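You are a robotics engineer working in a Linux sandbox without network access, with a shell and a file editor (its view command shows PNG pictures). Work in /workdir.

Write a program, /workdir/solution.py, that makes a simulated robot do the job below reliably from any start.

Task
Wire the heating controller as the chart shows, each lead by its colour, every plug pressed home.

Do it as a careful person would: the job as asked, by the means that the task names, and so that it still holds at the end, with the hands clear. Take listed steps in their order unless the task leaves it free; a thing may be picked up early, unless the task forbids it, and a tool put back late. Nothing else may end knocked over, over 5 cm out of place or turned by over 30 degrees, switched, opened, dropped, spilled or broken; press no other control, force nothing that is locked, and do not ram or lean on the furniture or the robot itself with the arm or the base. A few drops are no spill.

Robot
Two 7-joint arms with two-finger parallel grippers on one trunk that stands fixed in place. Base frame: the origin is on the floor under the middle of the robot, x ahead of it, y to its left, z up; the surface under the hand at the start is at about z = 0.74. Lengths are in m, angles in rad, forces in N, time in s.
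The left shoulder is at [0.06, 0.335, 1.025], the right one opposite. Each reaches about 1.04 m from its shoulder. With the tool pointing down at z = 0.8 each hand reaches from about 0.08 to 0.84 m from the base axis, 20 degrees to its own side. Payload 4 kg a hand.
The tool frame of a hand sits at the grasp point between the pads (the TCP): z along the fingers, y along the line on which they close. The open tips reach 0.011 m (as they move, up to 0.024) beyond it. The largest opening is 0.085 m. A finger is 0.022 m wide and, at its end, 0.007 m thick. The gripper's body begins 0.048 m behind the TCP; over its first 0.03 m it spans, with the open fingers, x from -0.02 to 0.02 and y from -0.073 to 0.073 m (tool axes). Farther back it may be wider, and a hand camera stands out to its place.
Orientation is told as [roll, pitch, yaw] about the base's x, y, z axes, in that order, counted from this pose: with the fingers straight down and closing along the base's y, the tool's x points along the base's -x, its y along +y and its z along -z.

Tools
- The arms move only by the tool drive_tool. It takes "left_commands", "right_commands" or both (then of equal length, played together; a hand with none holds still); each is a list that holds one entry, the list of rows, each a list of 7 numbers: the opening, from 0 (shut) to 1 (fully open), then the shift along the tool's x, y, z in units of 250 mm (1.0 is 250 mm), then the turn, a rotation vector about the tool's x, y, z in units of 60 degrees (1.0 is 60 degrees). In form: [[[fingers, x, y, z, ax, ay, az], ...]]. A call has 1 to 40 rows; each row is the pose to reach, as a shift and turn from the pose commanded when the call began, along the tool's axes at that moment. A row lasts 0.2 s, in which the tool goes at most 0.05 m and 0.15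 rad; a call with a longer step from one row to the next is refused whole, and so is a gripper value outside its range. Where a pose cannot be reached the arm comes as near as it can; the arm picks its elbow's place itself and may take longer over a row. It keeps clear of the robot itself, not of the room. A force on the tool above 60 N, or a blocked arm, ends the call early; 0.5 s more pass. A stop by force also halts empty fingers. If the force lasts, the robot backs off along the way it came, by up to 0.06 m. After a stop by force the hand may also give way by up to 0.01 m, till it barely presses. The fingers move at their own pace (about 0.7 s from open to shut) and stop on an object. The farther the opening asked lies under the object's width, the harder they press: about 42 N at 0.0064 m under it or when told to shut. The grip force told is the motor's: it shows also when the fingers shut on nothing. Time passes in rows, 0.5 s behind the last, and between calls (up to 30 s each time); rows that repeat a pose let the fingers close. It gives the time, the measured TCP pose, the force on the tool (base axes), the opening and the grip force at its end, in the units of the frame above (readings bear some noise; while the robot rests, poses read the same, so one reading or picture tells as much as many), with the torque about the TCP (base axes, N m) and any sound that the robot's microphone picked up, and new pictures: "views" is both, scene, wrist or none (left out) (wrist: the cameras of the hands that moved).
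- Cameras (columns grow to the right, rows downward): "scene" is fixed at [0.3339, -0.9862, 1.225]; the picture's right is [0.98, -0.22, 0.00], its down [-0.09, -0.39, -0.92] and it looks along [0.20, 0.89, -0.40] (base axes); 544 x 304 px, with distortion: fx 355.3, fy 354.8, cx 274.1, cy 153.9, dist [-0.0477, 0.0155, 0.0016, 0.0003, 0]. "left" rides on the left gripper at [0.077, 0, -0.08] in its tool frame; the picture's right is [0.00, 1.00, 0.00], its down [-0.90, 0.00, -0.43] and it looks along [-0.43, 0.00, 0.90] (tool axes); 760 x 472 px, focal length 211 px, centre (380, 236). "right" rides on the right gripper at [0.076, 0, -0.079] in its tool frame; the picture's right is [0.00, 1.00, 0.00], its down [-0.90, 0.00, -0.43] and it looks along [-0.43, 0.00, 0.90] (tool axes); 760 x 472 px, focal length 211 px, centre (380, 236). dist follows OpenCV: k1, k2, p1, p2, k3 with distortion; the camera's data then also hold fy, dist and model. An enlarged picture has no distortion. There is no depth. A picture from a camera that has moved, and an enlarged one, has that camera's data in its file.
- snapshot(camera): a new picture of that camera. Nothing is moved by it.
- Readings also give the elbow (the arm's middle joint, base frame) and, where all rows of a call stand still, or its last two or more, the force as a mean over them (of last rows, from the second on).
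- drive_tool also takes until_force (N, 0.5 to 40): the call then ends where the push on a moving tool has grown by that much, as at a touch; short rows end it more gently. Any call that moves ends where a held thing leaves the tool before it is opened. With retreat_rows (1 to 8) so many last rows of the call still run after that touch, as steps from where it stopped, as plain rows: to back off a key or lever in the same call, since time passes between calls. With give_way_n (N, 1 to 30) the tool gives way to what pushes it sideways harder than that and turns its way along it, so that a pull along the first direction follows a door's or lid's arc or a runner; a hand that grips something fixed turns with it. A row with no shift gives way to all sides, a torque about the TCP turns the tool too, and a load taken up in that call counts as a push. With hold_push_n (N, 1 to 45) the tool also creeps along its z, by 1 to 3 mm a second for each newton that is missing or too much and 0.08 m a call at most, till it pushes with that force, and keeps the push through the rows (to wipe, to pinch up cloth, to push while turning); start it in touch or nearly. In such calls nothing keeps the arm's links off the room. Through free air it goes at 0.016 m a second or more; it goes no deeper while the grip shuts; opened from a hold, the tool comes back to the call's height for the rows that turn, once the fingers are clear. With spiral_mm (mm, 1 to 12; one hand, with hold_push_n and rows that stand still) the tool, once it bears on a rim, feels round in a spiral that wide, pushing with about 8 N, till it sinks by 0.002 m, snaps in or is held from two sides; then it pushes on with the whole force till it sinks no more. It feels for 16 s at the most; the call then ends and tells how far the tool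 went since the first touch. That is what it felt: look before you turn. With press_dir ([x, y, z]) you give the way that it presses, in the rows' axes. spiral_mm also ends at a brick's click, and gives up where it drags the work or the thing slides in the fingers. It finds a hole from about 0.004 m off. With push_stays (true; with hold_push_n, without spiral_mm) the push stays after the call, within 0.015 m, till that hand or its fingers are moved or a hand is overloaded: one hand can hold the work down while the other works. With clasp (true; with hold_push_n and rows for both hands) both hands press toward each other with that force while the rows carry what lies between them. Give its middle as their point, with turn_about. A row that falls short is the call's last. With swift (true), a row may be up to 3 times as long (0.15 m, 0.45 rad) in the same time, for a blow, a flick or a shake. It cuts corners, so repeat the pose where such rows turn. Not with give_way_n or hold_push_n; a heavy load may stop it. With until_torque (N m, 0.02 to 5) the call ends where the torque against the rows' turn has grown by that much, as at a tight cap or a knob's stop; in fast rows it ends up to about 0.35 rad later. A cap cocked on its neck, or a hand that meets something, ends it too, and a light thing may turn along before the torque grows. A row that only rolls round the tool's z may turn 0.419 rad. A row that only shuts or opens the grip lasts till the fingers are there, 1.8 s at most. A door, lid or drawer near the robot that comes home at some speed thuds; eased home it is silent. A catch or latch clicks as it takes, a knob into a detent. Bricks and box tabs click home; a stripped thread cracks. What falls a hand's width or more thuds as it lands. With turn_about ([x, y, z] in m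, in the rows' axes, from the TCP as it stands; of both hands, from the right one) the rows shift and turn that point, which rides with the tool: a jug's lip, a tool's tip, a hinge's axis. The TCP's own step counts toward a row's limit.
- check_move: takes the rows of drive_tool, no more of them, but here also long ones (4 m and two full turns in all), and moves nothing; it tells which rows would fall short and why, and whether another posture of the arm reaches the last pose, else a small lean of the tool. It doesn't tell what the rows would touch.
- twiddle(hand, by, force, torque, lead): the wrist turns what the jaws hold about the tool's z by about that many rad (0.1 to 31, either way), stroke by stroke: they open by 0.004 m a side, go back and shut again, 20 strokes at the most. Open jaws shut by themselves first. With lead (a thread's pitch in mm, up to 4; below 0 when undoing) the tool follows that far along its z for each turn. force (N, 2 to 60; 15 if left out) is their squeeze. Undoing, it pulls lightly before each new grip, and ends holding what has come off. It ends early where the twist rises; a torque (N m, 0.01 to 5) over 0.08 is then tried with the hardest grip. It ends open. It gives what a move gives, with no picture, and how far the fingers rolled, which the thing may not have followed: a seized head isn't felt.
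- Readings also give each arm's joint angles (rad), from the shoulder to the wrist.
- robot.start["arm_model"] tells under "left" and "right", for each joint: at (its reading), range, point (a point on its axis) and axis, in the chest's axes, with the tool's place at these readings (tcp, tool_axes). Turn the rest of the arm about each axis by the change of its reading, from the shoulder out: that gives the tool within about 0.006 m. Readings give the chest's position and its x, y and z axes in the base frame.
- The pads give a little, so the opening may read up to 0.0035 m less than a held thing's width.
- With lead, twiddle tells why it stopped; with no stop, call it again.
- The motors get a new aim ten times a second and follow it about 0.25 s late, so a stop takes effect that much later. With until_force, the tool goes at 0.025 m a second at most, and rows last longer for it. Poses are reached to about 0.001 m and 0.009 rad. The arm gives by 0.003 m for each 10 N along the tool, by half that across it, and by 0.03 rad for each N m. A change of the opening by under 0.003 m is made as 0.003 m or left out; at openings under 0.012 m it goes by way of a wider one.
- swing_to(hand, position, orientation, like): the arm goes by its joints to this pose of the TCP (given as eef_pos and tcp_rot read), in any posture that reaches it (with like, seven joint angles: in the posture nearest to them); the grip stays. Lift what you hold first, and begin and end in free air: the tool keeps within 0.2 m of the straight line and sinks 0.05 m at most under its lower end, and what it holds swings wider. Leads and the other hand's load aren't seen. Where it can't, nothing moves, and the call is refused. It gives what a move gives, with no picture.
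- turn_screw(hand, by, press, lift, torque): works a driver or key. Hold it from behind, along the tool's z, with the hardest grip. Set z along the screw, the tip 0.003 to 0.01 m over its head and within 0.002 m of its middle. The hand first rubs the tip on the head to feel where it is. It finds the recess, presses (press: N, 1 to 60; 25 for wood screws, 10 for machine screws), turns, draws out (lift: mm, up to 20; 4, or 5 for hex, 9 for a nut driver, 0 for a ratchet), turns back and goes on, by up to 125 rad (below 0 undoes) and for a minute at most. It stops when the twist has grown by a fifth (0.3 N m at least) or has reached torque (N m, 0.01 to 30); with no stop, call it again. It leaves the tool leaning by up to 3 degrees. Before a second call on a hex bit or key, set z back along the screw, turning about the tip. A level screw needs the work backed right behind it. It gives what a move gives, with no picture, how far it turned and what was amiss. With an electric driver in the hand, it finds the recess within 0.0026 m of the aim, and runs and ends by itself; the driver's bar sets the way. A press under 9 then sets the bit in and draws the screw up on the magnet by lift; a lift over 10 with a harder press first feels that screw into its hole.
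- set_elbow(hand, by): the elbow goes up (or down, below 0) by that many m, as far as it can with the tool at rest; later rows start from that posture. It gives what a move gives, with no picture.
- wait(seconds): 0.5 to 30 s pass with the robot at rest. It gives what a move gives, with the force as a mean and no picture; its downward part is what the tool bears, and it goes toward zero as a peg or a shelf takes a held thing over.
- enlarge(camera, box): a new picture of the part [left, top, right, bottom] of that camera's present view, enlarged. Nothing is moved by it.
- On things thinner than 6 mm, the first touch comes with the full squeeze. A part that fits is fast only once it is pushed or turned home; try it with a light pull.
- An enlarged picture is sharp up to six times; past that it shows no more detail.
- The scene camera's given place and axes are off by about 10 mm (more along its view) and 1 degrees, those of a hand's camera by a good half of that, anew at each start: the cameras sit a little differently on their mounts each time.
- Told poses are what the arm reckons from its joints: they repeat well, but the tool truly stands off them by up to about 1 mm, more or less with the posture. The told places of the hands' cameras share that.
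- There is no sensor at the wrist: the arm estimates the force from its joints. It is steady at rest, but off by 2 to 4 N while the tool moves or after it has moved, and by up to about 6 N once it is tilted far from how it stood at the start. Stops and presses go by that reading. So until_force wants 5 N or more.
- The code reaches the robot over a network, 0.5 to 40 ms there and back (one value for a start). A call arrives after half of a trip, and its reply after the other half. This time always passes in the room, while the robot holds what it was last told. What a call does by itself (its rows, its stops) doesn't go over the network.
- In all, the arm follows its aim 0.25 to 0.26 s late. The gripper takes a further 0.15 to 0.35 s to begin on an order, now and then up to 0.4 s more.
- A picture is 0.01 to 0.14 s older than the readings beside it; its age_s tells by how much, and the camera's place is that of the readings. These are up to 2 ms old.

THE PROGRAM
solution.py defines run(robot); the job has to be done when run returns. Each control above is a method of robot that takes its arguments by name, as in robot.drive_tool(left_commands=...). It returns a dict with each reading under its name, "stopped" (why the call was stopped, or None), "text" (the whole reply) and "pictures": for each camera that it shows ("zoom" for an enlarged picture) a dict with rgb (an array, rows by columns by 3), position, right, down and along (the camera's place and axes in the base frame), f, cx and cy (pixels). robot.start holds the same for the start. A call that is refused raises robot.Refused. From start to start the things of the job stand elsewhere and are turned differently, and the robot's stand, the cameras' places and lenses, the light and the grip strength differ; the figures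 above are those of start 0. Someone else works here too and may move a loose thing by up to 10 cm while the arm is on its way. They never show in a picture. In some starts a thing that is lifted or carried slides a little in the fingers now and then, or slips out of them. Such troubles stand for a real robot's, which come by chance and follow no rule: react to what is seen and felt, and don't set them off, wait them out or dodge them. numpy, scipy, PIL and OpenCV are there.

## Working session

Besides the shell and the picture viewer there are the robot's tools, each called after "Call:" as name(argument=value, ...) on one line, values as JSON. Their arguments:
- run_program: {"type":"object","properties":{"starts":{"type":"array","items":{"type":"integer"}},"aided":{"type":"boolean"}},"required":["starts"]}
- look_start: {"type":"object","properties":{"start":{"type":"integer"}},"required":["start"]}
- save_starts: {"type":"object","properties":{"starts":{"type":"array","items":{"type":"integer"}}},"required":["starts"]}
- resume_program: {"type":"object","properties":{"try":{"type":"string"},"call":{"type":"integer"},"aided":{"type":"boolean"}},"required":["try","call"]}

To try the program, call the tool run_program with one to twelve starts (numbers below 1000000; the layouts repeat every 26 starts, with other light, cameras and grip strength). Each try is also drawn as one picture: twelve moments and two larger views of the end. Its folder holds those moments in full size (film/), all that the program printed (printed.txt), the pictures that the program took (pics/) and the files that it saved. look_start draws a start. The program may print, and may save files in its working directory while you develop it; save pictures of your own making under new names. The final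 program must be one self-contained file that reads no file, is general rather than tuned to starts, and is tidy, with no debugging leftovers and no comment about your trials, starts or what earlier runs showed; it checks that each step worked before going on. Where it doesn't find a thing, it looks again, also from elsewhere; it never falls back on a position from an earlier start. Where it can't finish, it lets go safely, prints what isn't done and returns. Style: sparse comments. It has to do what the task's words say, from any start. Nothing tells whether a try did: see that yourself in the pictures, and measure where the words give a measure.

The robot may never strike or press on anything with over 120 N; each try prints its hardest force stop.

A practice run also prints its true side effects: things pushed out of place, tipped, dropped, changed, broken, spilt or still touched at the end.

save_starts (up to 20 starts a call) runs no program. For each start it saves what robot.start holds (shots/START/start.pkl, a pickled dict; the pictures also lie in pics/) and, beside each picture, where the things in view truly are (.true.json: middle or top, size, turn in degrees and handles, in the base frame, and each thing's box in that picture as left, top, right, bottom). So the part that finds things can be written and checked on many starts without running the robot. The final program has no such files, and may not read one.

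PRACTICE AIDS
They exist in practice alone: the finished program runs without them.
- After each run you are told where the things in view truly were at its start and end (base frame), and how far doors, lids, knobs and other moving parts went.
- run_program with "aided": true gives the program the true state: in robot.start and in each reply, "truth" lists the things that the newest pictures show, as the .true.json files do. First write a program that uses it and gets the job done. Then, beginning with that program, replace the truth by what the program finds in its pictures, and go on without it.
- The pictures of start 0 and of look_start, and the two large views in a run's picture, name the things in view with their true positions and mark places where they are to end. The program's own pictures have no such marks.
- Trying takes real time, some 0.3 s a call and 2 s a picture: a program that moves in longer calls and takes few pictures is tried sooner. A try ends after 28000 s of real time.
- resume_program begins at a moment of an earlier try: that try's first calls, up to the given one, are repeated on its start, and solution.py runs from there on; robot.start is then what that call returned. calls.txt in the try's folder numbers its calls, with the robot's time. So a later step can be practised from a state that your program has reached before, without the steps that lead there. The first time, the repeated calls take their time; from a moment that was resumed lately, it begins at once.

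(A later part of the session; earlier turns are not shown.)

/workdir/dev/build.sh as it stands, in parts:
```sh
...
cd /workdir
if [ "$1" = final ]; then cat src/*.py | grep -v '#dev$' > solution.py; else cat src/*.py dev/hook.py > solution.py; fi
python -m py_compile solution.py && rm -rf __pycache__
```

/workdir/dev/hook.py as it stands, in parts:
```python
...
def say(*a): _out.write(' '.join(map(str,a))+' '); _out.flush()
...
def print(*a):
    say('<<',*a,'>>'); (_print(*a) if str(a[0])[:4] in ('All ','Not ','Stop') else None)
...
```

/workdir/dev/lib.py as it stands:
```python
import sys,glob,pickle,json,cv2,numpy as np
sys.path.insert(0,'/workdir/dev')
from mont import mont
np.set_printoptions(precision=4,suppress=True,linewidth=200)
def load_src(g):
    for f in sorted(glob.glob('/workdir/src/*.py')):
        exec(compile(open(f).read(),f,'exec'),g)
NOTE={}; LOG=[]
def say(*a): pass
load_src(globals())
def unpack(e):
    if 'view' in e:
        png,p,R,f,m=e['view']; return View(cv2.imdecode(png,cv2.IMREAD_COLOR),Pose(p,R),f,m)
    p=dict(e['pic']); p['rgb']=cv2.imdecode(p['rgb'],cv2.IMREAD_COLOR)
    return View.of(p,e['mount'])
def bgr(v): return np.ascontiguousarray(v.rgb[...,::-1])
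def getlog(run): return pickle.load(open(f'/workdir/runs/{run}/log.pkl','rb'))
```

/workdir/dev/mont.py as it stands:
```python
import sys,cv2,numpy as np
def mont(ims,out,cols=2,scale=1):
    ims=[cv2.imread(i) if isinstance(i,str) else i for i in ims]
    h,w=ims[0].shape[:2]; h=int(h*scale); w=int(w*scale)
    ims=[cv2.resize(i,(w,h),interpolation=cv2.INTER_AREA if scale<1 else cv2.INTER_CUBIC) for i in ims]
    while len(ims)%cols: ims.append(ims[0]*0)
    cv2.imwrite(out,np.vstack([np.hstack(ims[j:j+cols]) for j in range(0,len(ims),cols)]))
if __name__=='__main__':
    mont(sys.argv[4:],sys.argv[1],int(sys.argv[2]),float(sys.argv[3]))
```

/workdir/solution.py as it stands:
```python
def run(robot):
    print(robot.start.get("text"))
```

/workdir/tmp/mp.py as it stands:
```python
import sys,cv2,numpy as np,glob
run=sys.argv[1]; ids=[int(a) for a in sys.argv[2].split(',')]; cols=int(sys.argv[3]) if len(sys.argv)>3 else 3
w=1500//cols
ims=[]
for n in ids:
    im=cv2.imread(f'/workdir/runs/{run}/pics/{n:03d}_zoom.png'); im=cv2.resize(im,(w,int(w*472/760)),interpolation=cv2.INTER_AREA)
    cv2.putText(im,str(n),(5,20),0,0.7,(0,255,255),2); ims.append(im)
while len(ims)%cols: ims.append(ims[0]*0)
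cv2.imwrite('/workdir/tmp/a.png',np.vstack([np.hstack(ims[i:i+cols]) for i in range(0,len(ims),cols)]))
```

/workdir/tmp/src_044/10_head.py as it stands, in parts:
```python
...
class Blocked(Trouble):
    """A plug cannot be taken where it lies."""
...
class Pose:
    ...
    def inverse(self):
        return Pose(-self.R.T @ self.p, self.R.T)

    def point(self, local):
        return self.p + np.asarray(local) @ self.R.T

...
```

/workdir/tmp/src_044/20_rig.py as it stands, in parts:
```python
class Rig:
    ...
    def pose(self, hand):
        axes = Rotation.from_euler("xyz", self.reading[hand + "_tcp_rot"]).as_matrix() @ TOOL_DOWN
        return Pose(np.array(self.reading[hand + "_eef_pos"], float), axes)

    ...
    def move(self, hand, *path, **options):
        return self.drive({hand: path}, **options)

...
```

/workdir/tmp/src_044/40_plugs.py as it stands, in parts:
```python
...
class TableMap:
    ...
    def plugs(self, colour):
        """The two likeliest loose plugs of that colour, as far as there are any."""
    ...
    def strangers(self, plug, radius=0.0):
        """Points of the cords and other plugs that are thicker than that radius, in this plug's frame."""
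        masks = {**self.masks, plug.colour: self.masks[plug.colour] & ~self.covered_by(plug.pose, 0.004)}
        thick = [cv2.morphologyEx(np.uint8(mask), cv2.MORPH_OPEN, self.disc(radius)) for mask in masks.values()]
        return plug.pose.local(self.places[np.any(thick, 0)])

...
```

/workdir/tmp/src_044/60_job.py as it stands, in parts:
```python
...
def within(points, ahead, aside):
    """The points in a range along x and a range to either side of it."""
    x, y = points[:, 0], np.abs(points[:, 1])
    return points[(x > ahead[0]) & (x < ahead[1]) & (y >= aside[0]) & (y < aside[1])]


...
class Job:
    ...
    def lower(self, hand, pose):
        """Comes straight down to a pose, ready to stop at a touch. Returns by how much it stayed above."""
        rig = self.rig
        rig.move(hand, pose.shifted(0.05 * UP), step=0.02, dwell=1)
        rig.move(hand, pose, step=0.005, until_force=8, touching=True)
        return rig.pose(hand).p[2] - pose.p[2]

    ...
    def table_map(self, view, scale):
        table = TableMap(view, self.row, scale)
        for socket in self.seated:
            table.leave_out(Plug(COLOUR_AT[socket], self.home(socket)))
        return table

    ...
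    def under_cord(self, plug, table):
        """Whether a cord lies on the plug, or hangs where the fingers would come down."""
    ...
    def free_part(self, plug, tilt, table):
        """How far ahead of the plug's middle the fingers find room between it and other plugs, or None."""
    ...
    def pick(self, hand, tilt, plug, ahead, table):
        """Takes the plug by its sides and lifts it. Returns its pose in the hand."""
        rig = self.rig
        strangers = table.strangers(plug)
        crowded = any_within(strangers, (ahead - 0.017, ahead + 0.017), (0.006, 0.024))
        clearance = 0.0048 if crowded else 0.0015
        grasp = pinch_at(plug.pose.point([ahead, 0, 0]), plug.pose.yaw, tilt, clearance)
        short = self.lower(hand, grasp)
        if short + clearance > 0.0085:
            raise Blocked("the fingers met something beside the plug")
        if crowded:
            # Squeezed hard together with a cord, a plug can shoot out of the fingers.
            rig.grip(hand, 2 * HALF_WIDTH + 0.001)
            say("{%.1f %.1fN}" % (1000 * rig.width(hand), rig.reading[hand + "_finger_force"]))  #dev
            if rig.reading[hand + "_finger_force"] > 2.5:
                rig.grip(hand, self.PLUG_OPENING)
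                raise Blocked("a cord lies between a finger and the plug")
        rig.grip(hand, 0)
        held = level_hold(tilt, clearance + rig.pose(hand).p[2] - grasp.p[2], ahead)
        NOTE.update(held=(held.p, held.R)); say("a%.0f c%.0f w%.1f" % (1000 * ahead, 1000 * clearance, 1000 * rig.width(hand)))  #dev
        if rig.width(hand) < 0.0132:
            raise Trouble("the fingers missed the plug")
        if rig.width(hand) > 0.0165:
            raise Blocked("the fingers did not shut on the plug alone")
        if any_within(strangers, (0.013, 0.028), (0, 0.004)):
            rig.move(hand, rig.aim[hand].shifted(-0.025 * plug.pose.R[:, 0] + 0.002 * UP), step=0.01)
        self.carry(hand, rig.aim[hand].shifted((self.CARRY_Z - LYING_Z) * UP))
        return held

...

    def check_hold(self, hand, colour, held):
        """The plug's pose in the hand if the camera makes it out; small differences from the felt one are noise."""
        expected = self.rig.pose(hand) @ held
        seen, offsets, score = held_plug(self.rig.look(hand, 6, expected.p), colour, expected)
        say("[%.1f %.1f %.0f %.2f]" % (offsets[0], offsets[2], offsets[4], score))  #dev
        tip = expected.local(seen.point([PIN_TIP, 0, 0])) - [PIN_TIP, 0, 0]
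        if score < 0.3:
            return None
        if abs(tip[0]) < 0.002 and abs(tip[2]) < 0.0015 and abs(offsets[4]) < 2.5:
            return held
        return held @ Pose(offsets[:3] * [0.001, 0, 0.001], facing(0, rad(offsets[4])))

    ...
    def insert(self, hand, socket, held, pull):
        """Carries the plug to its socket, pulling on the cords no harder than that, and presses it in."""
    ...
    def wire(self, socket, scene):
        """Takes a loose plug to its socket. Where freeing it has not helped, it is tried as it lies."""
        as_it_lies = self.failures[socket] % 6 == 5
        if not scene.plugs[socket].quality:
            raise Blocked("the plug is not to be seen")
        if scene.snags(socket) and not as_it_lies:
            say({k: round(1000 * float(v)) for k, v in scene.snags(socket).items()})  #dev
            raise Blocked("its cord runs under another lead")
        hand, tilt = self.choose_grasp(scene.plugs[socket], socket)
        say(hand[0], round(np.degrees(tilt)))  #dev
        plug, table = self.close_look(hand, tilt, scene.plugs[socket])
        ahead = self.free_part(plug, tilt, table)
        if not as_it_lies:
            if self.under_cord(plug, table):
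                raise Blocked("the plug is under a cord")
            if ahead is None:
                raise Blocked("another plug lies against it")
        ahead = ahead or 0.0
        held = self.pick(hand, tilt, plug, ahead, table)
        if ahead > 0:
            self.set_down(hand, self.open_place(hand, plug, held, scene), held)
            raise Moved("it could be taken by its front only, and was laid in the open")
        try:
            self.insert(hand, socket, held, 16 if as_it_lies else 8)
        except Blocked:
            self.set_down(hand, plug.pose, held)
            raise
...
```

Call:
resume_program(try="045_start81675", call=587)

```text
start 81675: the program ran to its end; ended at 954 s after 0 calls; force stops 0; side effects: heat red lead is still touched; heat yellow lead is still touched; picture: runs/046_start81675/film.png
truly, at the start (base frame, m): red lead middle [0.401, 0.23, 0.744]; red lead plug middle [0.534, 0.246, 0.747], turned -99.0 degrees; red lead plug middle [0.524, 0.167, 0.747], turned -100.0 degrees; blue lead middle [0.38, 0.317, 0.744]; blue lead plug middle [0.499, 0.402, 0.747], turned -70.0 degrees; blue lead plug middle [0.51, 0.314, 0.748], turned -67.0 degrees; yellow lead middle [0.456, 0.025, 0.744]; yellow lead plug middle [0.572, 0.101, 0.747], turned -73.0 degrees; yellow lead plug middle [0.591, 0.026, 0.747], turned -74.0 degrees; green lead middle [0.372, -0.073, 0.743]; green lead plug middle [0.51, -0.073, 0.747], turned -108.0 degrees; green lead plug middle [0.486, -0.149, 0.747], turned -107.0 degrees; white lead middle [0.481, -0.054, 0.744]; white lead plug middle [0.617, -0.077, 0.747], turned -112.0 degrees; white lead plug middle [0.58, -0.147, 0.747], turned -117.0 degrees; black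 lead middle [0.484, -0.323, 0.743]
truly, at the end (base frame, m): red lead middle [0.512, 0.164, 0.759]; red lead plug middle [0.49, 0.116, 0.747], turned -174.0 degrees; red lead plug middle [0.66, 0.086, 0.773], turned -92.0 degrees; blue lead middle [0.457, -0.014, 0.749]; blue lead plug middle [0.385, 0.102, 0.748], turned -19.0 degrees; blue lead plug middle [0.661, 0.017, 0.774], turned -90.0 degrees; yellow lead middle [0.541, 0.068, 0.76]; yellow lead plug middle [0.661, 0.184, 0.774], turned -89.0 degrees; yellow lead plug middle [0.661, -0.051, 0.774], turned -90.0 degrees; green lead middle [0.545, -0.083, 0.753]; green lead plug middle [0.661, 0.051, 0.774], turned -90.0 degrees; green lead plug middle [0.661, -0.185, 0.774], turned -89.0 degrees; white lead middle [0.553, -0.141, 0.759]; white lead plug middle [0.661, -0.017, 0.774], turned -90.0 degrees; white lead plug middle [0.661, -0.29, 0.774], turned -91.0 degrees; black lead middle [0.555, -0.239, 0.756]
time: 954.5
left_eef_pos: [0.4903, 0.1224, 0.7732]
left_tcp_rot: [0.002, -0.257, -1.644]
left_wrist_force: [0.8, 0.0, 7.3]
left_ft_torque: [0.36, -0.19, 0.27]
left_width: 0.0216
left_finger_force: 2.2
left_joint angles: [-0.414, 1.361, -1.447, 1.801, -1.826, -1.159, 0.307]
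left_elbow: [0.4309, 0.5048, 1.119]
right_eef_pos: [0.4201, -0.5206, 1.0001]
right_tcp_rot: [0.0, 0.0, 0.0]
right_wrist_force: [-0.2, 0.0, -0.7]
right_ft_torque: [0.15, -0.09, 0.0]
right_width: 0.0852
right_finger_force: 0.1
right_joint angles: [-0.927, 0.34, -0.593, 1.665, -2.939, -1.199, 0.286]
right_elbow: [0.1369, -0.4439, 1.423]
left joints allow a turn about the tool's z of: [2.793, -4.189]
chest position: [0.0001, 0.0001, 1.0248]
chest axes: [[1.0, 0.0, 0.0], [0.0, 1.0, 0.0], [0.0, 0.0, 1.0]]
```

Call:
resume_program(try="045_start81675", call=589)

```text
start 81675: the program ran to its end; ended at 957 s after 0 calls; force stops 1, the hardest at 135 N; side effects: none; picture: runs/047_start81675/film.png
truly, at the start (base frame, m): red lead middle [0.401, 0.23, 0.744]; red lead plug middle [0.534, 0.246, 0.747], turned -99.0 degrees; red lead plug middle [0.524, 0.167, 0.747], turned -100.0 degrees; blue lead middle [0.38, 0.317, 0.744]; blue lead plug middle [0.499, 0.402, 0.747], turned -70.0 degrees; blue lead plug middle [0.51, 0.314, 0.748], turned -67.0 degrees; yellow lead middle [0.456, 0.025, 0.744]; yellow lead plug middle [0.572, 0.101, 0.747], turned -73.0 degrees; yellow lead plug middle [0.591, 0.026, 0.747], turned -74.0 degrees; green lead middle [0.372, -0.073, 0.743]; green lead plug middle [0.51, -0.073, 0.747], turned -108.0 degrees; green lead plug middle [0.486, -0.149, 0.747], turned -107.0 degrees; white lead middle [0.481, -0.054, 0.744]; white lead plug middle [0.617, -0.077, 0.747], turned -112.0 degrees; white lead plug middle [0.58, -0.147, 0.747], turned -117.0 degrees; black lead middle [0.484, -0.323, 0.743]
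truly, at the end (base frame, m): red lead middle [0.526, 0.178, 0.749]; red lead plug middle [0.584, 0.149, 0.747], turned -150.0 degrees; red lead plug middle [0.66, 0.086, 0.773], turned -93.0 degrees; blue lead middle [0.458, -0.016, 0.749]; blue lead plug middle [0.385, 0.102, 0.748], turned -19.0 degrees; blue lead plug middle [0.661, 0.017, 0.774], turned -90.0 degrees; yellow lead middle [0.541, 0.068, 0.756]; yellow lead plug middle [0.661, 0.184, 0.774], turned -87.0 degrees; yellow lead plug middle [0.661, -0.051, 0.774], turned -90.0 degrees; green lead middle [0.545, -0.083, 0.753]; green lead plug middle [0.661, 0.051, 0.774], turned -90.0 degrees; green lead plug middle [0.661, -0.185, 0.774], turned -89.0 degrees; white lead middle [0.553, -0.141, 0.759]; white lead plug middle [0.661, -0.017, 0.774], turned -90.0 degrees; white lead plug middle [0.661, -0.29, 0.774], turned -91.0 degrees; black lead middle [0.555, -0.239, 0.756]
time: 956.9
left_eef_pos: [0.5159, 0.1232, 0.8105]
left_tcp_rot: [0.079, -0.269, -1.637]
left_wrist_force: [-0.9, -0.3, 1.5]
left_mean force: [-0.83, -0.07, 1.66]
left_ft_torque: [0.04, -0.04, 0.04]
left_width: 0.0
left_finger_force: 28.2
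left_joint angles: [-0.433, 1.297, -1.487, 1.784, -1.833, -1.154, 0.307]
left_elbow: [0.4209, 0.5099, 1.1451]
right_eef_pos: [0.4199, -0.5206, 0.9995]
right_tcp_rot: [0.0, 0.0, 0.0]
right_wrist_force: [-1.3, 0.9, -0.4]
right_mean force: [-1.4, 0.94, -0.52]
right_ft_torque: [0.0, -0.17, 0.11]
right_width: 0.0852
right_finger_force: 0.1
right_joint angles: [-0.927, 0.34, -0.593, 1.665, -2.939, -1.197, 0.286]
right_elbow: [0.137, -0.4441, 1.4231]
left joints allow a turn about the tool's z of: [2.793, -4.189]
chest position: [0.0001, 0.0001, 1.0248]
chest axes: [[1.0, 0.0, 0.0], [0.0, 1.0, 0.0], [0.0, 0.0, 1.0]]
stops so far: 1, the hardest at 135 N
```

Call:
resume_program(try="045_start81675", call=588)

```text
start 81675: the program ran to its end; ended at 956 s after 0 calls; force stops 1, the hardest at 135 N; side effects: none; picture: runs/048_start81675/film.png
truly, at the start (base frame, m): red lead middle [0.401, 0.23, 0.744]; red lead plug middle [0.534, 0.246, 0.747], turned -99.0 degrees; red lead plug middle [0.524, 0.167, 0.747], turned -100.0 degrees; blue lead middle [0.38, 0.317, 0.744]; blue lead plug middle [0.499, 0.402, 0.747], turned -70.0 degrees; blue lead plug middle [0.51, 0.314, 0.748], turned -67.0 degrees; yellow lead middle [0.456, 0.025, 0.744]; yellow lead plug middle [0.572, 0.101, 0.747], turned -73.0 degrees; yellow lead plug middle [0.591, 0.026, 0.747], turned -74.0 degrees; green lead middle [0.372, -0.073, 0.743]; green lead plug middle [0.51, -0.073, 0.747], turned -108.0 degrees; green lead plug middle [0.486, -0.149, 0.747], turned -107.0 degrees; white lead middle [0.481, -0.054, 0.744]; white lead plug middle [0.617, -0.077, 0.747], turned -112.0 degrees; white lead plug middle [0.58, -0.147, 0.747], turned -117.0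 degrees; black lead middle [0.484, -0.323, 0.743]
truly, at the end (base frame, m): red lead middle [0.526, 0.178, 0.749]; red lead plug middle [0.584, 0.149, 0.747], turned -150.0 degrees; red lead plug middle [0.66, 0.086, 0.773], turned -93.0 degrees; blue lead middle [0.458, -0.016, 0.749]; blue lead plug middle [0.385, 0.102, 0.748], turned -19.0 degrees; blue lead plug middle [0.661, 0.017, 0.774], turned -90.0 degrees; yellow lead middle [0.541, 0.068, 0.756]; yellow lead plug middle [0.661, 0.184, 0.774], turned -87.0 degrees; yellow lead plug middle [0.661, -0.051, 0.774], turned -90.0 degrees; green lead middle [0.545, -0.083, 0.753]; green lead plug middle [0.661, 0.051, 0.774], turned -90.0 degrees; green lead plug middle [0.661, -0.185, 0.774], turned -89.0 degrees; white lead middle [0.553, -0.141, 0.759]; white lead plug middle [0.661, -0.017, 0.774], turned -90.0 degrees; white lead plug middle [0.661, -0.29, 0.774], turned -91.0 degrees; black lead middle [0.555, -0.239, 0.756]
time: 955.6
left_eef_pos: [0.5154, 0.1233, 0.808]
left_tcp_rot: [0.075, -0.269, -1.635]
left_wrist_force: [0.4, 1.1, 2.4]
left_mean force: [1.4, 0.91, 10.33]
left_ft_torque: [-0.15, 0.1, -0.01]
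left_width: 0.0124
left_finger_force: 0.0
left_joint angles: [-0.433, 1.3, -1.484, 1.784, -1.829, -1.154, 0.305]
left_elbow: [0.4219, 0.5089, 1.1431]
right_eef_pos: [0.4199, -0.5202, 0.9996]
right_tcp_rot: [0.0, 0.0, 0.001]
right_wrist_force: [-2.4, 1.0, -0.5]
right_mean force: [-0.31, -0.01, -0.79]
right_ft_torque: [0.01, -0.34, 0.09]
right_width: 0.0852
right_finger_force: 0.0
right_joint angles: [-0.927, 0.34, -0.593, 1.665, -2.939, -1.197, 0.286]
right_elbow: [0.137, -0.444, 1.422]
left joints allow a turn about the tool's z of: [2.793, -4.189]
chest position: [-0.0, 0.0002, 1.0248]
chest axes: [[1.0, 0.0, 0.0001], [0.0, 1.0, -0.0001], [-0.0001, 0.0001, 1.0]]
stops so far: 1, the hardest at 135 N
stopped in row 1 (left hand): the force on the tool passed its limit at 135 N (the readings are from after the stop); the commanded pose is now the measured one
```

```bash
cd /workdir && python3 tmp/mp.py 045_start81675 632,636 2; ls runs/046_start81675 runs/046_start81675/*/
```

```text
runs/046_start81675:
calls.txt
film
film.png
printed.txt
solution.py

runs/046_start81675/film/:
00_0s.png
01_57s.png
02_84s.png
03_126s.png
04_161s.png
05_235s.png
06_291s.png
07_402s.png
08_500s.png
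09_700s.png
10_819s.png
11_954s.png
```

View /workdir/tmp/a.png

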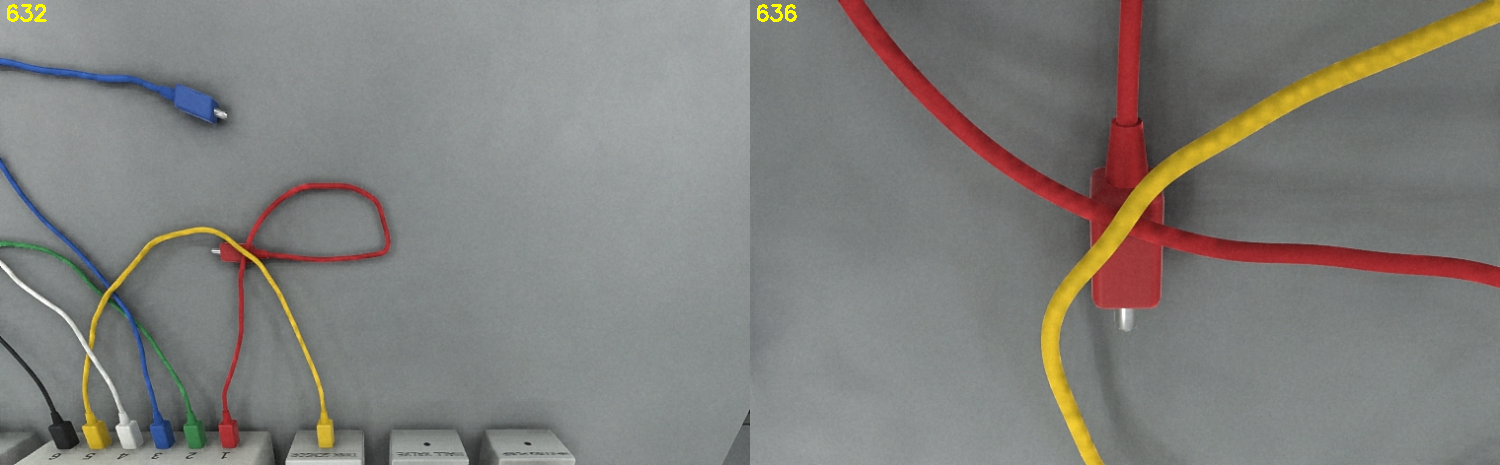

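```bash
cd /workdir && cp tmp/solution_044.py solution.py && grep -n '#dev$' src/*.py | cut -c1-260; python3 - <<'EOF'
import glob,re,collections,os
tot=0
for d in sorted(glob.glob('runs/0[2-4]*')):
    n=int(d[5:8])
    if n<27 or n>45: continue
    f=d+'/detail.txt'
    if os.path.exists(f):
        msgs=re.findall(r'<< (\w+) plug, ([^:]+): ([^>]+) >>',open(f).read())
    else:
        msgs=re.findall(r'(\w+) plug, ([^:\n]+): ([^\n]+)',open(d+'/printed.txt').read())
    tot+=1
    c=collections.defaultdict(list)
    for col,s,m in msgs:
        if 'the cord' in m.split(',')[0] and 'under' not in m: continue
        c[s].append(m)
    for s,ms in c.items():
        if len(ms)>=5: print(d,s,len(ms),[m[:28] for m in ms])
print(tot)
EOF
```

```text
src/60_job.py:146:                    NOTE.update(socket=socket)  #dev
src/60_job.py:150:                    say("%s %.1f/%.2f" % (socket[:1] + socket[-2:], offsets[0], score))  #dev
src/60_job.py:234:            say("{%.1f %.1fN}" % (1000 * rig.width(hand), rig.reading[hand + "_finger_force"]))  #dev
src/60_job.py:240:        NOTE.update(held=(held.p, held.R)); say("a%.0f c%.0f w%.1f" % (1000 * ahead, 1000 * clearance, 1000 * rig.width(hand)))  #dev
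src/60_job.py:252:        if np.linalg.norm(self.rig.force(hand)) > 8: say("F", self.rig.force(hand).round())  #dev
src/60_job.py:347:        say("tug", plug.pose.local(spot.p)[:2].round(3), shift[:2].round(3)); NOTE.update(tug=(spot.p, shift))  #dev
src/60_job.py:357:        say("w%.1f" % (1000 * rig.width(hand)))  #dev
src/60_job.py:365:        else: print("tug stopped", rig.force(hand).round(), (rig.pose(hand).p - grasp.p).round(3))  #dev
src/60_job.py:373:        say("[%.1f %.1f %.0f %.2f]" % (offsets[0], offsets[2], offsets[4], score))  #dev
src/60_job.py:394:            say("%.1f/%.0fN" % (1000 * out, -rig.force(hand)[0]))  #dev
src/60_job.py:407:        say("snap" if snapped() else "-")  #dev
src/60_job.py:436:            say({k: round(1000 * float(v)) for k, v in scene.snags(socket).items()})  #dev
src/60_job.py:439:        say(hand[0], round(np.degrees(tilt)))  #dev
src/60_job.py:500:            NOTE.clear(); NOTE.update(seated=set(self.seated), n=len(LOG))  #dev
src/60_job.py:506:            note_plan(self, planner, socket)  #dev
src/60_job.py:514:            if set(self.rig.sounds.split()) - {"snap"}: print("heard", self.rig.sounds.split())  #dev
src/60_job.py:520:        say("\ninspect")  #dev
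src/60_job.py:522:        if doubtful: print("again", {k: round(1000 * float(v), 1) for k, v in doubtful.items()})  #dev
src/60_job.py:537:        NOTE.clear(); NOTE.update(seated=set(self.seated), n=len(LOG)); self.overview()  #dev
runs/031_start5551 port 5 5 ['the plug is under a cord', 'the plug is under a cord', 'its cord runs under another ', 'the plug is under a cord', 'its cord runs under another ']
runs/043_start81081 port 5 5 ['the plug is under a cord', 'the plug is under a cord', 'its cord runs under another ', 'its cord runs under another ', 'its cord runs under another ']
runs/044_start81351 port 4 5 ['its cord runs under another ', 'its cord runs under another ', 'its cord runs under another ', 'its cord runs under another ', 'its cord runs under another ']
runs/045_start81675 heating pump 8 ['its cord runs under another ', 'its cord runs under another ', 'no hand can take the plug wh', 'the fingers met something be', 'its cord runs under another ', 'the fingers missed the plug', 'its cord runs under another ', 'its cord runs under another ']
runs/045_start81675 hall valve 5 ['its cord runs under another ', 'its cord runs under another ', 'its cord runs under another ', 'its cord runs under another ', 'its cord runs under another ']
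runs/045_start81783 port 5 5 ['the plug is under a cord', 'the plug is under a cord', 'its cord runs under another ', 'its cord runs under another ', 'the plug is under a cord']
107
```

```bash
cd /workdir && ls runs | cut -c1-3 | uniq -c | tr '\n' ' '; ls runs/*/detail.txt | cut -c6-8 | uniq -c | tr '\n' ' '; echo; head -c 1800 runs/043_start81270/detail.txt; echo; cat tmp/rep.py tmp/sum.py
```

```text
      1 003       3 004       1 005       1 006       1 007       1 008       1 009       6 010       4 011       1 012       4 013       8 014       1 015       8 016      12 017      12 018      10 019       1 020      12 021       1 022       1 023       1 024      12 025       1 026      12 027      12 028      12 029       1 030       6 031       6 035       8 036       1 037       4 038      12 039       1 040       1 041       1 042       6 043      12 044      12 045       1 046       1 047       1 048       8 014       1 015       8 016      12 017      10 019       1 020      12 021       1 022       1 023       1 024      12 025       1 026      12 027       6 031       8 036       4 038       6 043 

52 outdoor (0.1/6.6) r 15 a0 c2 w15.2 [0.7 0.1 0 0.69] 5.2/12N 0.7/24N snap 
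88 study v (0.2/5.4) r 15 {16.0 0.1N} a0 c5 w14.8 [-0.1 -0.1 -0 0.59] 4.9/9N -0.5/22N snap 
128 port 5 (0.1/6.1) r 15 a0 c2 w15.2 [0.2 0.1 -0 0.53] 5.1/10N 0.2/22N snap 
163 room th (1.1/6.2) r 15 a0 c2 w14.8 [0.0 0.4 0 0.54] 5.3/12N 0.6/25N snap 
208 port 4 (0.2/5.7) r 15 a0 c2 w15.2 [-0.8 0.1 -0 0.57] 4.5/9N -0.6/21N snap 
242 port 1 (0.1/8.4) l 15 a0 c2 w14.8 [0.4 -0.0 -0 0.56] 5.2/10N 0.1/21N snap 
277 tank se (3.1/7.8) r 15 a0 c2 w14.8 [1.8 1.0 -3 0.49] 4.6/10N -0.1/24N snap 
314 port 2 (0.5/3.4) r 15 << green plug, port 2: the plug is under a cord >> tug [-0.04   0.001] [-0.06  0.  ] w2.3 
344 port 3 (1.0/3.4) l 15 a0 c2 w14.8 [-0.4 -0.2 -0 0.54] 4.7/8N -0.4/20N snap 
387 hall va (0.0/2.8) l 15 a0 c2 w15.2 [0.4 0.2 -0 0.55] 5.6/10N 0.8/24N snap 
420 heating (0.1/2.1) l 15 {16.0 0.0N} a0 c5 w15.2 [0.8 0.0 -1 0.56] 5.9/12N 1.7/24N snap 
456 port 2 (0.5/2.1) r 15 {16.0 0.1N} a0 c5 w14.8 [0.1 -0.2 -0 0.54] 5.2/10N 0.1/23N snap 
492 port 6 (1.5/1.5) r 15 << black plug, port 6: the plug is under a cord >> tug [-0.04  -0.001] [-0.039 -0.01 ] w2.3 
520 port 6 (0.8/0.8) r 15 a0 c2 w15.2 [1.2 0.1 0 0.69] 5.5/12N 0.8/26N snap 
inspect hve -0.3/0.47 hmp -0.1/0.51 oor 0.7/0.72 rat 0.3/0.68 p 1 0.5/0.47 p 2 0.6/0.51 p 3 0.4/0.52 p 4 0.6/0.70 p 5 0.4/0.52 p 6 0.6/0.72 sve 0.3/0.50 tor 0.4/0.45 << All twelve plugs are home. >> 
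import sys,time; sys.path.insert(0,'dev')
from lib import *
import lib,ov; lib.NOTE={}
class FakeRig:
    def __init__(s,es): s.es=list(es); s.last={}
    def drive(s,*a,**k): pass
    def look(s,h,*a,**k):
        if s.es: e=s.es.pop(0); s.last[e['hand']]=e
        return unpack(s.last[h])
def groups(L):
    out=[]; prev=None
    for e in L['log']:
        if e['by']=='overview':
            if 'n' in e['note']: new=not out or e['note']['n']!=out[-1][-1]['note']['n']
            else: new=not out or (e['hand']=='left' and abs(Pose(*L['row']).local(e['tool'][0])[1]-0.24)<0.01)
            if new: out.append([])
            out[-1].append(e)
    return out
def scene_of(es,row):
    j=Job(FakeRig(es)); j.row=row; j.seated=set(es[0].get('note',{}).get('seated',()))
    return j,j.overview()
def draw(L,g,k,**kw):
    row=Pose(*L['row']); im,px=ov.topdown(g[:2],row,**kw); j,sc=scene_of(g,row)
    for s,p in sc.plugs.items():
        P=p.pose; cv2.arrowedLine(im,px(P.point([0,0,0])),px(P.point([0.035,0,0])),(255,0,255),1,tipLength=0.2)
        cv2.putText(im,'%.0f'%(100*p.quality),px(P.point([0.04,0,0])),0,0.4,(255,255,0),1)
    cv2.putText(im,'%s t=%.0f'%(k,g[0]['time']),(5,im.shape[0]-8),0,0.6,(255,255,255),2)
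    return im
if __name__=='__main__':
    ims=[]
    for a in sys.argv[1:]:
        run,t,y=a.split(':'); L=getlog(run); g=min(groups(L),key=lambda g:abs(g[0]['time']-float(t)))
        ims.append(draw(L,g,run,y0=float(y)+0.25,y1=float(y)-0.25,scale=0.001))
    mont(ims,'tmp/a.png',min(len(ims),3))
import sys,glob,re
for d in sorted(glob.glob(f'/workdir/runs/{sys.argv[1]}_start*')):
    t=open(d+'/detail.txt').read(); msgs=re.findall(r'<< (.*?) >>',t)
    short=[]
    for m in msgs:
        m=re.sub(r' plug, [a-z0-9 ]+:','',m)
        for a,b in (('its cord runs under another lead','snag'),('the plug is under a cord','under'),('All twelve plugs are home.','OK'),('no hand can take the plug where it lies','noreach'),('the fingers met something beside the','met'),('the plug slipped out of the fingers','slip'),('another plug lies against it','against'),('it could be taken by its front only, and was laid in the open','front'),('the plug sits too askew in the fingers','askew'),('the plug is not where it was seen','gone'),('the plug is not to be seen','unseen')): m=m.replace(a,b)
        short.append(m)
    s=int(d.split('start')[1]); print(s,s%26,'tugs',t.count(' tug ['),'|','; '.join(short)[:400])
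```

```bash
cd /workdir && grep -h "port 5" runs/031_start5551/detail.txt runs/043_start81081/detail.txt | cut -c1-230; python3 - <<'EOF'
import sys; sys.path.insert(0,'dev')
import glob,pickle,re,numpy as np,collections
from lib import *
rows=[]
for d in sorted(glob.glob('runs/0[2-4]*/log.pkl')):
    n=int(d[5:8])
    if n<25: continue
    L=pickle.load(open(d,'rb'))
    seen=set()
    txt=open(d.replace('log.pkl','detail.txt')).read()
    cs=re.findall(r'a(-?\d+) c(\d+) w([\d.]+)',txt)
    hs=[]
    for e in L['log']:
        h=e['note'].get('held')
        if e['by']=='check_hold' and h is not None and e['note'].get('n') not in seen:
            seen.add(e['note'].get('n'))
            P=Pose(*h).inverse()  # tool in plug frame
            tip=P.point([0,0,0.0245]); tilt=np.arccos(-P.R[2,2])
            rows.append((d[5:-8],e['time'],1000*(tip[2]+0.0075-0.011*np.sin(tilt)),1000*e['width']))
c=np.array([r[2] for r in rows]); print(len(c)); print(np.histogram(c,bins=np.arange(-1,10,0.5)))
for r in rows:
    if r[2]>5.9 or 2.7<r[2]<4: print(r[0],'%.0f %.1f %.1f'%r[1:])
EOF
```

```text
244 port 5 (0.2/2.2) r 15 << yellow plug, port 5: the plug is under a cord >> tug [-0.039 -0.003] [-0.052  0.03 ] w3.2 << tug stopped [ 4.  2. -1.] [-0.02   0.015  0.031] >> 
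341 port 5 (0.2/2.0) r 15 << yellow plug, port 5: the plug is under a cord >> tug [-0.098  0.017] [-0.028 -0.028] w2.7 << tug stopped [4. 2. 1.] [-0.011 -0.013  0.03 ] >> 
442 port 5 (3.1/3.4) {'blue': 93} << yellow plug, port 5: its cord runs under another lead >> tug [-0.097 -0.081] [-0.039 -0.01 ] w3.2 
498 port 5 (5.2/5.2) r 15 << yellow plug, port 5: the plug is under a cord >> tug [-0.063 -0.009] [0.   0.04] w3.2 
527 port 5 (3.4/3.4) {'blue': 82} << yellow plug, port 5: its cord runs under another lead >> tug [-0.135 -0.081] [0.  0.1] w3.2 
560 port 5 (1.6/1.6) l 15 a0 c5 w15.1 [-0.8 0.0 0 0.53] 4.7/10N -1.0/18N snap << heard ['pop', 'snap'] >> 
264 port 5 (0.2/2.1) r 15 << yellow plug, port 5: the plug is under a cord >> tug [-0.039 -0.004] [-0.052  0.03 ] w3.1 << tug stopped [ 2. -1.  1.] [-0.021  0.018  0.03 ] >> 
366 port 5 (2.1/3.9) r 15 << yellow plug, port 5: the plug is under a cord >> tug [-0.092 -0.046] [-0.016 -0.058] w3.6 
470 port 5 (2.6/2.8) {'blue': 97} << yellow plug, port 5: its cord runs under another lead >> tug [-0.142 -0.023] [-0.075  0.13 ] << yellow plug, port 5: the fingers met something beside the cord >> 
519 port 5 (5.7/5.7) {'red': 13} << yellow plug, port 5: its cord runs under another lead >> tug [-0.164 -0.046] [-0.03   0.052] w3.6 
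543 port 5 (3.4/3.4) {'blue': 71} << yellow plug, port 5: its cord runs under another lead >> tug [-0.111 -0.076] [-0.069  0.04 ] w3.6 
565 port 5 (1.0/1.0) r 15 {16.5 0.3N} a0 c5 w14.8 [-0.6 -0.0 -0 0.52] 4.6/10N -0.9/19N snap 
582
(array([  0,   0,   0,  28, 151, 248,  59,   6,   0,   0,   9,  41,  32,   7,   1,   0,   0,   0,   0,   0,   0]), array([-1. , -0.5,  0. ,  0.5,  1. ,  1.5,  2. ,  2.5,  3. ,  3.5,  4. ,  4.5,  5. ,  5.5,  6. ,  6.5,  7. ,  7.5,  8. ,  8.5,  9. ,  9.5]))
027_start2022 532 6.5 15.2
043_start81270 407 2.8 14.8
```

```bash
cd /workdir && for d in runs/040_* runs/041_* runs/042_*; do echo $d; head -c 700 $d/printed.txt; echo; done; cat runs/039_start81189/printed.txt; grep -l "cannot be taken either" runs/*/printed.txt runs/*/detail.txt; python3 - <<'EOF'
import sys; sys.path.insert(0,'tmp'); sys.path.insert(0,'dev')
from rep import *
for run,t in (('031_start5551',560),('043_start81081',565),('027_start2022',510)):
    L=getlog(run)
    es=[e for e in L['log'] if e['by']=='close_look' and t-12<e['time']<t+15]
    for e in es[-1:]:
        v=unpack(e); cv2.imwrite(f'tmp/cl_{run}.png',v.rgb[...,::-1]); print(run,e['time'])
import glob
ims=[cv2.resize(cv2.imread(f),(500,310)) for f in sorted(glob.glob('tmp/cl_0*.png'))]
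cv2.imwrite('tmp/a.png',np.hstack(ims))
EOF
```

```text
runs/040_start81189
time: 228.9
left_eef_pos: [0.5228, 0.2012, 0.7764]
left_tcp_rot: [0.004, -0.253, 0.375]
left_wrist_force: [2.2, 1.2, -0.8]
left_mean force: [1.65, 0.11, 5.79]
left_ft_torque: [-0.1, 0.18, 0.11]
left_width: 0.006
left_finger_force: 0.7
left_joint angles: [0.084, 0.745, -0.438, 1.929, -2.129, -0.56, -1.653]
left_elbow: [0.3429, 0.312, 1.3358]
right_eef_pos: [0.4189, -0.5203, 1.0011]
right_tcp_rot: [0.002, 0.002, 0.002]
right_wrist_force: [-0.3, 2.1, 1.9]
right_mean force: [-0.22, 1.14, 0.51]
right_ft_torque: [-0.31, 0.0, -0.04]
right_width: 0.0849
right_finger_force: 0.2
right_joint angles: [-1.265, 0.545, -1.206, 1.655, -2.618, -1.314, -0.031]
right_elbow: [0.1149, -0.5362, 1.388]
left joints
runs/041_start81189
['left_eef_pos: [0.5241, 0.2038, 0.7706]', 'left_wrist_force: [1.6, 0.7, 1.1]', 'left_width: 0.0212']

runs/042_start81189
['left_eef_pos: [0.5248, 0.2038, 0.7715]', 'left_wrist_force: [2.5, 1.3, 0.2]', 'left_width: 0.0173', 'left_finger_force: 3.3']

green plug, port 2: its cord runs under another lead
red plug, port 1: the fingers missed the plug
red plug, heating pump: the plug is under a cord
green plug, port 2: its cord runs under another lead
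yellow plug, tank sensor: no hand can take the plug where it lies
All twelve plugs are home.
runs/013_start0/printed.txt
runs/013_start1/printed.txt
runs/014_start4/printed.txt
runs/014_start9/printed.txt
runs/016_start12/printed.txt
runs/018_start1040/printed.txt
runs/014_start4/detail.txt
runs/014_start9/detail.txt
runs/016_start12/detail.txt
runs/019_start1040/detail.txt
031_start5551 566.0
043_start81081 569.8
027_start2022 516.0
```

View /workdir/tmp/a.png

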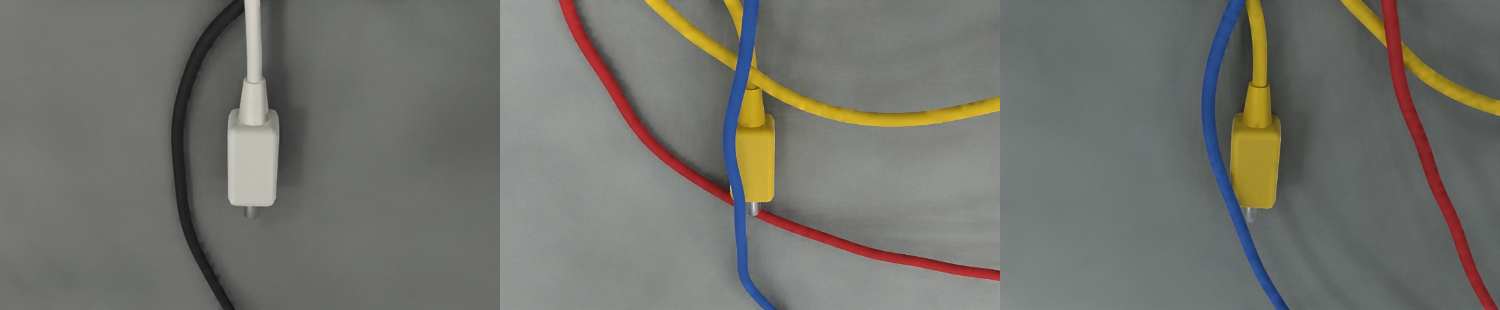

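```bash
cd /workdir && cat dev/lib.py | head -40; cat > tmp/gap.py <<'EOF'
import sys; sys.path.insert(0,'tmp'); sys.path.insert(0,'dev')
from rep import *
import glob
from multiprocessing import Pool
def one(d):
    L=pickle.load(open(d,'rb')); row=Pose(*L['row']); out=[]
    log=L['log']
    for i,e in enumerate(log[:-1]):
        if e['by']=='close_look' and log[i+1]['by']=='check_hold':
            j=Job(None); j.row=row; j.seated=set(e['note']['seated'])
            t=j.table_map(unpack(e),0.0004)
            ps=t.plugs(e['note']['colour'])
            if not ps: continue
            p=min(ps,key=lambda p:np.linalg.norm(p.pose.p-e['point']))
            s=t.strangers(p)
            w=within(s,(-0.012,0.012),(0.006,0.03))
            near=np.sort(np.abs(w[:,1]))[15] if len(w)>15 else 1
            out.append((d[5:-8],e['time'],near,j.under_cord(p,t),e['view'][0] if near<0.0125 else None))
    return out
if __name__=='__main__':
    ds=[d for d in sorted(glob.glob('runs/0[2-4]*/log.pkl')) if int(d[5:8])>=25]
    with Pool(4) as P: R=sum(P.map(one,ds),[])
    n=np.array([r[2] for r in R]); print(len(ds),len(R),np.histogram(n*1000,bins=[6,8,9,10,11,12,14,16,18,20,24,30]))
    ims=[]
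    for r in sorted(R,key=lambda r:r[2]):
        if r[4] is not None:
            im=cv2.imdecode(r[4],1)[...,::-1][60:420,200:560]; im=cv2.resize(im,(180,180)).copy()
            cv2.putText(im,'%.1f %s'%(1000*r[2],'U' if r[3] else ''),(3,15),0,0.5,(0,255,255),1); ims.append(im)
    ims=ims[:40]
    while len(ims)%8: ims.append(ims[0]*0)
    cv2.imwrite('tmp/a.png',np.vstack([np.hstack(ims[i:i+8]) for i in range(0,len(ims),8)]))
EOF
nproc; time python3 tmp/gap.py
```

```text
import sys,glob,pickle,json,cv2,numpy as np
sys.path.insert(0,'/workdir/dev')
from mont import mont
np.set_printoptions(precision=4,suppress=True,linewidth=200)
def load_src(g):
    for f in sorted(glob.glob('/workdir/src/*.py')):
        exec(compile(open(f).read(),f,'exec'),g)
NOTE={}; LOG=[]
def say(*a): pass
load_src(globals())
def unpack(e):
    if 'view' in e:
        png,p,R,f,m=e['view']; return View(cv2.imdecode(png,cv2.IMREAD_COLOR),Pose(p,R),f,m)
    p=dict(e['pic']); p['rgb']=cv2.imdecode(p['rgb'],cv2.IMREAD_COLOR)
    return View.of(p,e['mount'])
def bgr(v): return np.ascontiguousarray(v.rgb[...,::-1])
def getlog(run): return pickle.load(open(f'/workdir/runs/{run}/log.pkl','rb'))
2
49 582 (array([ 4, 16,  5,  5,  5,  7,  4,  6,  6, 15, 26]), array([ 6,  8,  9, 10, 11, 12, 14, 16, 18, 20, 24, 30]))
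real	2m52.198s
user	5m30.938s
sys	0m3.799s
```

View /workdir/tmp/a.png

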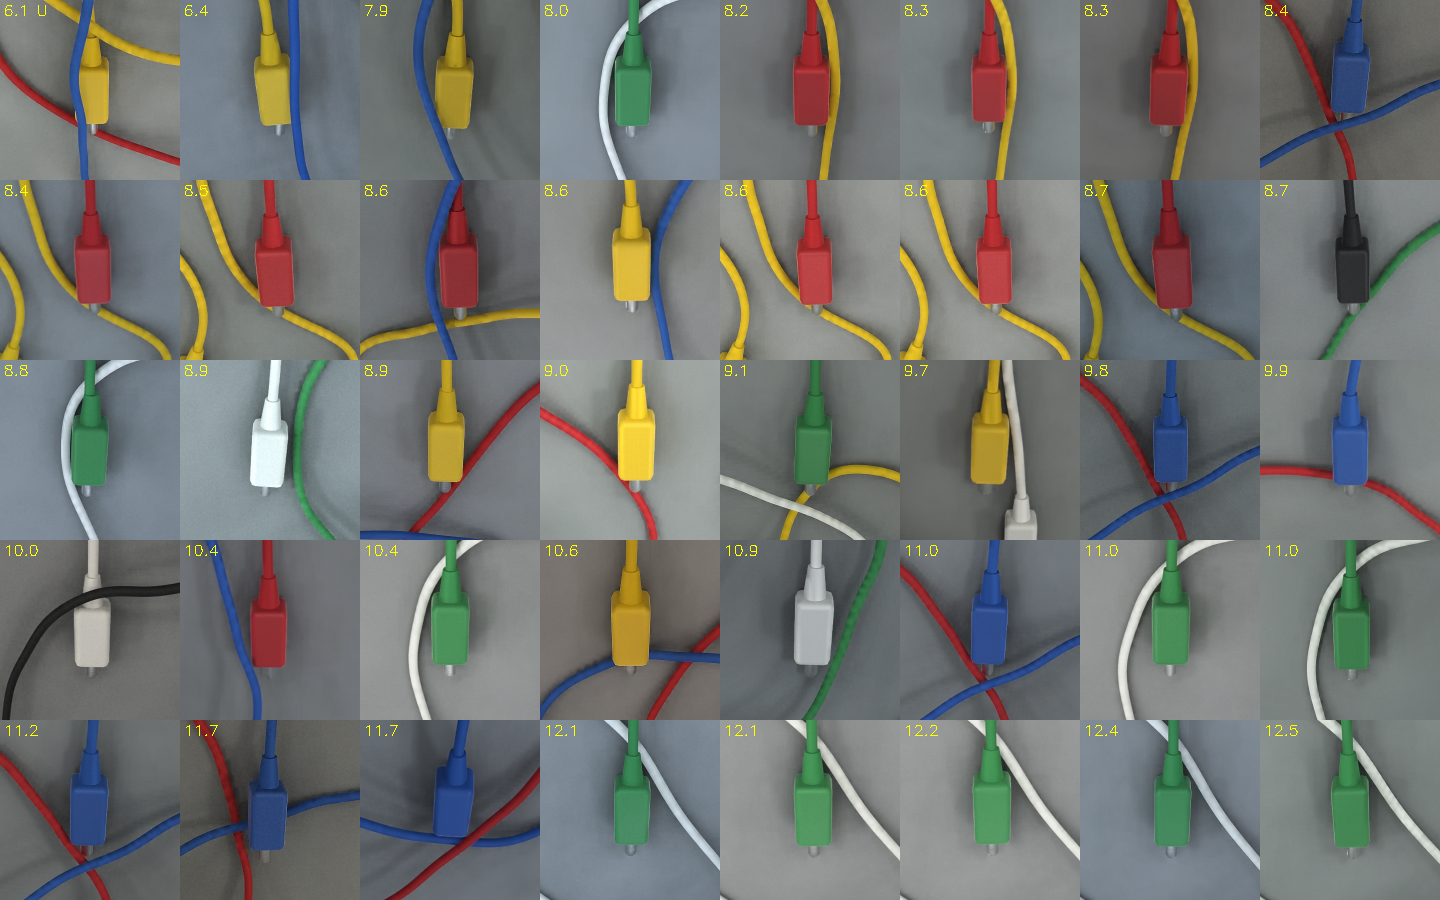

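```bash
cd /workdir && python3 - <<'EOF'
p='src/60_job.py'; s=open(p).read()
def rep(a,b):
    global s
    assert s.count(a)==1,a
    s=s.replace(a,b)
rep('''        short = self.lower(hand, grasp)
        if short + clearance > 0.0085:
            raise Blocked("the fingers met something beside the plug")
        if crowded:
            # Squeezed hard together with a cord, a plug can shoot out of the fingers.
''','''        # Squeezed together with a cord, a plug can shoot out of the fingers and jolt the hand.
        short = self.lower(hand, grasp)
        say("(s%.1f z%.1f>%.1f f%.1f)" % (1000 * short, FZ[0], rig.force(hand)[2], rig.reading[hand + "_finger_force"]))  #dev
        if short > 0.0016:
            raise Blocked("the fingers met something beside the plug")
        if crowded:
''')
rep('''        rig.move(hand, pose, step=0.005, until_force=8, touching=True)
''','''        FZ[0] = rig.force(hand)[2]  #dev
        rig.move(hand, pose, step=0.005, until_force=8, touching=True)
''')
rep('''        ahead = self.free_part(plug, tilt, table)
        if not as_it_lies:
            if self.under_cord(plug, table):
                raise Blocked("the plug is under a cord")
            if ahead is None:
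                raise Blocked("another plug lies against it")
''','''        if self.under_cord(plug, table):
            raise Blocked("the plug is under a cord")
        ahead = self.free_part(plug, tilt, table)
        if ahead is None and not as_it_lies:
            raise Blocked("another plug lies against it")
''')
rep('''Where freeing it has not helped, it is tried as it lies."""
        as_it_lies = self.failures[socket] % 6 == 5''','''Where tugs have not helped, it is tried as it lies, unless covered."""
        as_it_lies = self.failures[socket] >= 5 and self.failures[socket] % 2 == 1''')
open(p,'w').write(s)
h=open('dev/hook.py').read()
if 'FZ=' not in h: open('dev/hook.py','a').write('FZ=[0]\n')
EOF
dev/build.sh; diff -r tmp/src_044 src; python3 -c "print(81675%26,81783%26,81351%26,81081%26,81189%26,5551%26,81864%26,81486%26)"
```

```text
diff -r tmp/src_044/60_job.py src/60_job.py
83a84
>         FZ[0] = rig.force(hand)[2]  #dev
227a229
>         # Squeezed together with a cord, a plug can shoot out of the fingers and jolt the hand.
229c231,232
<         if short + clearance > 0.0085:
---
>         say("(s%.1f z%.1f>%.1f f%.1f)" % (1000 * short, FZ[0], rig.force(hand)[2], rig.reading[hand + "_finger_force"]))  #dev
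>         if short > 0.0016:
232d234
<             # Squeezed hard together with a cord, a plug can shoot out of the fingers.
431,432c433,434
<         """Takes a loose plug to its socket. Where freeing it has not helped, it is tried as it lies."""
<         as_it_lies = self.failures[socket] % 6 == 5
---
>         """Takes a loose plug to its socket. Where tugs have not helped, it is tried as it lies, unless covered."""
>         as_it_lies = self.failures[socket] >= 5 and self.failures[socket] % 2 == 1
440a443,444
>         if self.under_cord(plug, table):
>             raise Blocked("the plug is under a cord")
442,446c446,447
<         if not as_it_lies:
<             if self.under_cord(plug, table):
<                 raise Blocked("the plug is under a cord")
<             if ahead is None:
<                 raise Blocked("another plug lies against it")
---
>         if ahead is None and not as_it_lies:
>             raise Blocked("another plug lies against it")
9 13 23 13 17 13 16 2
```

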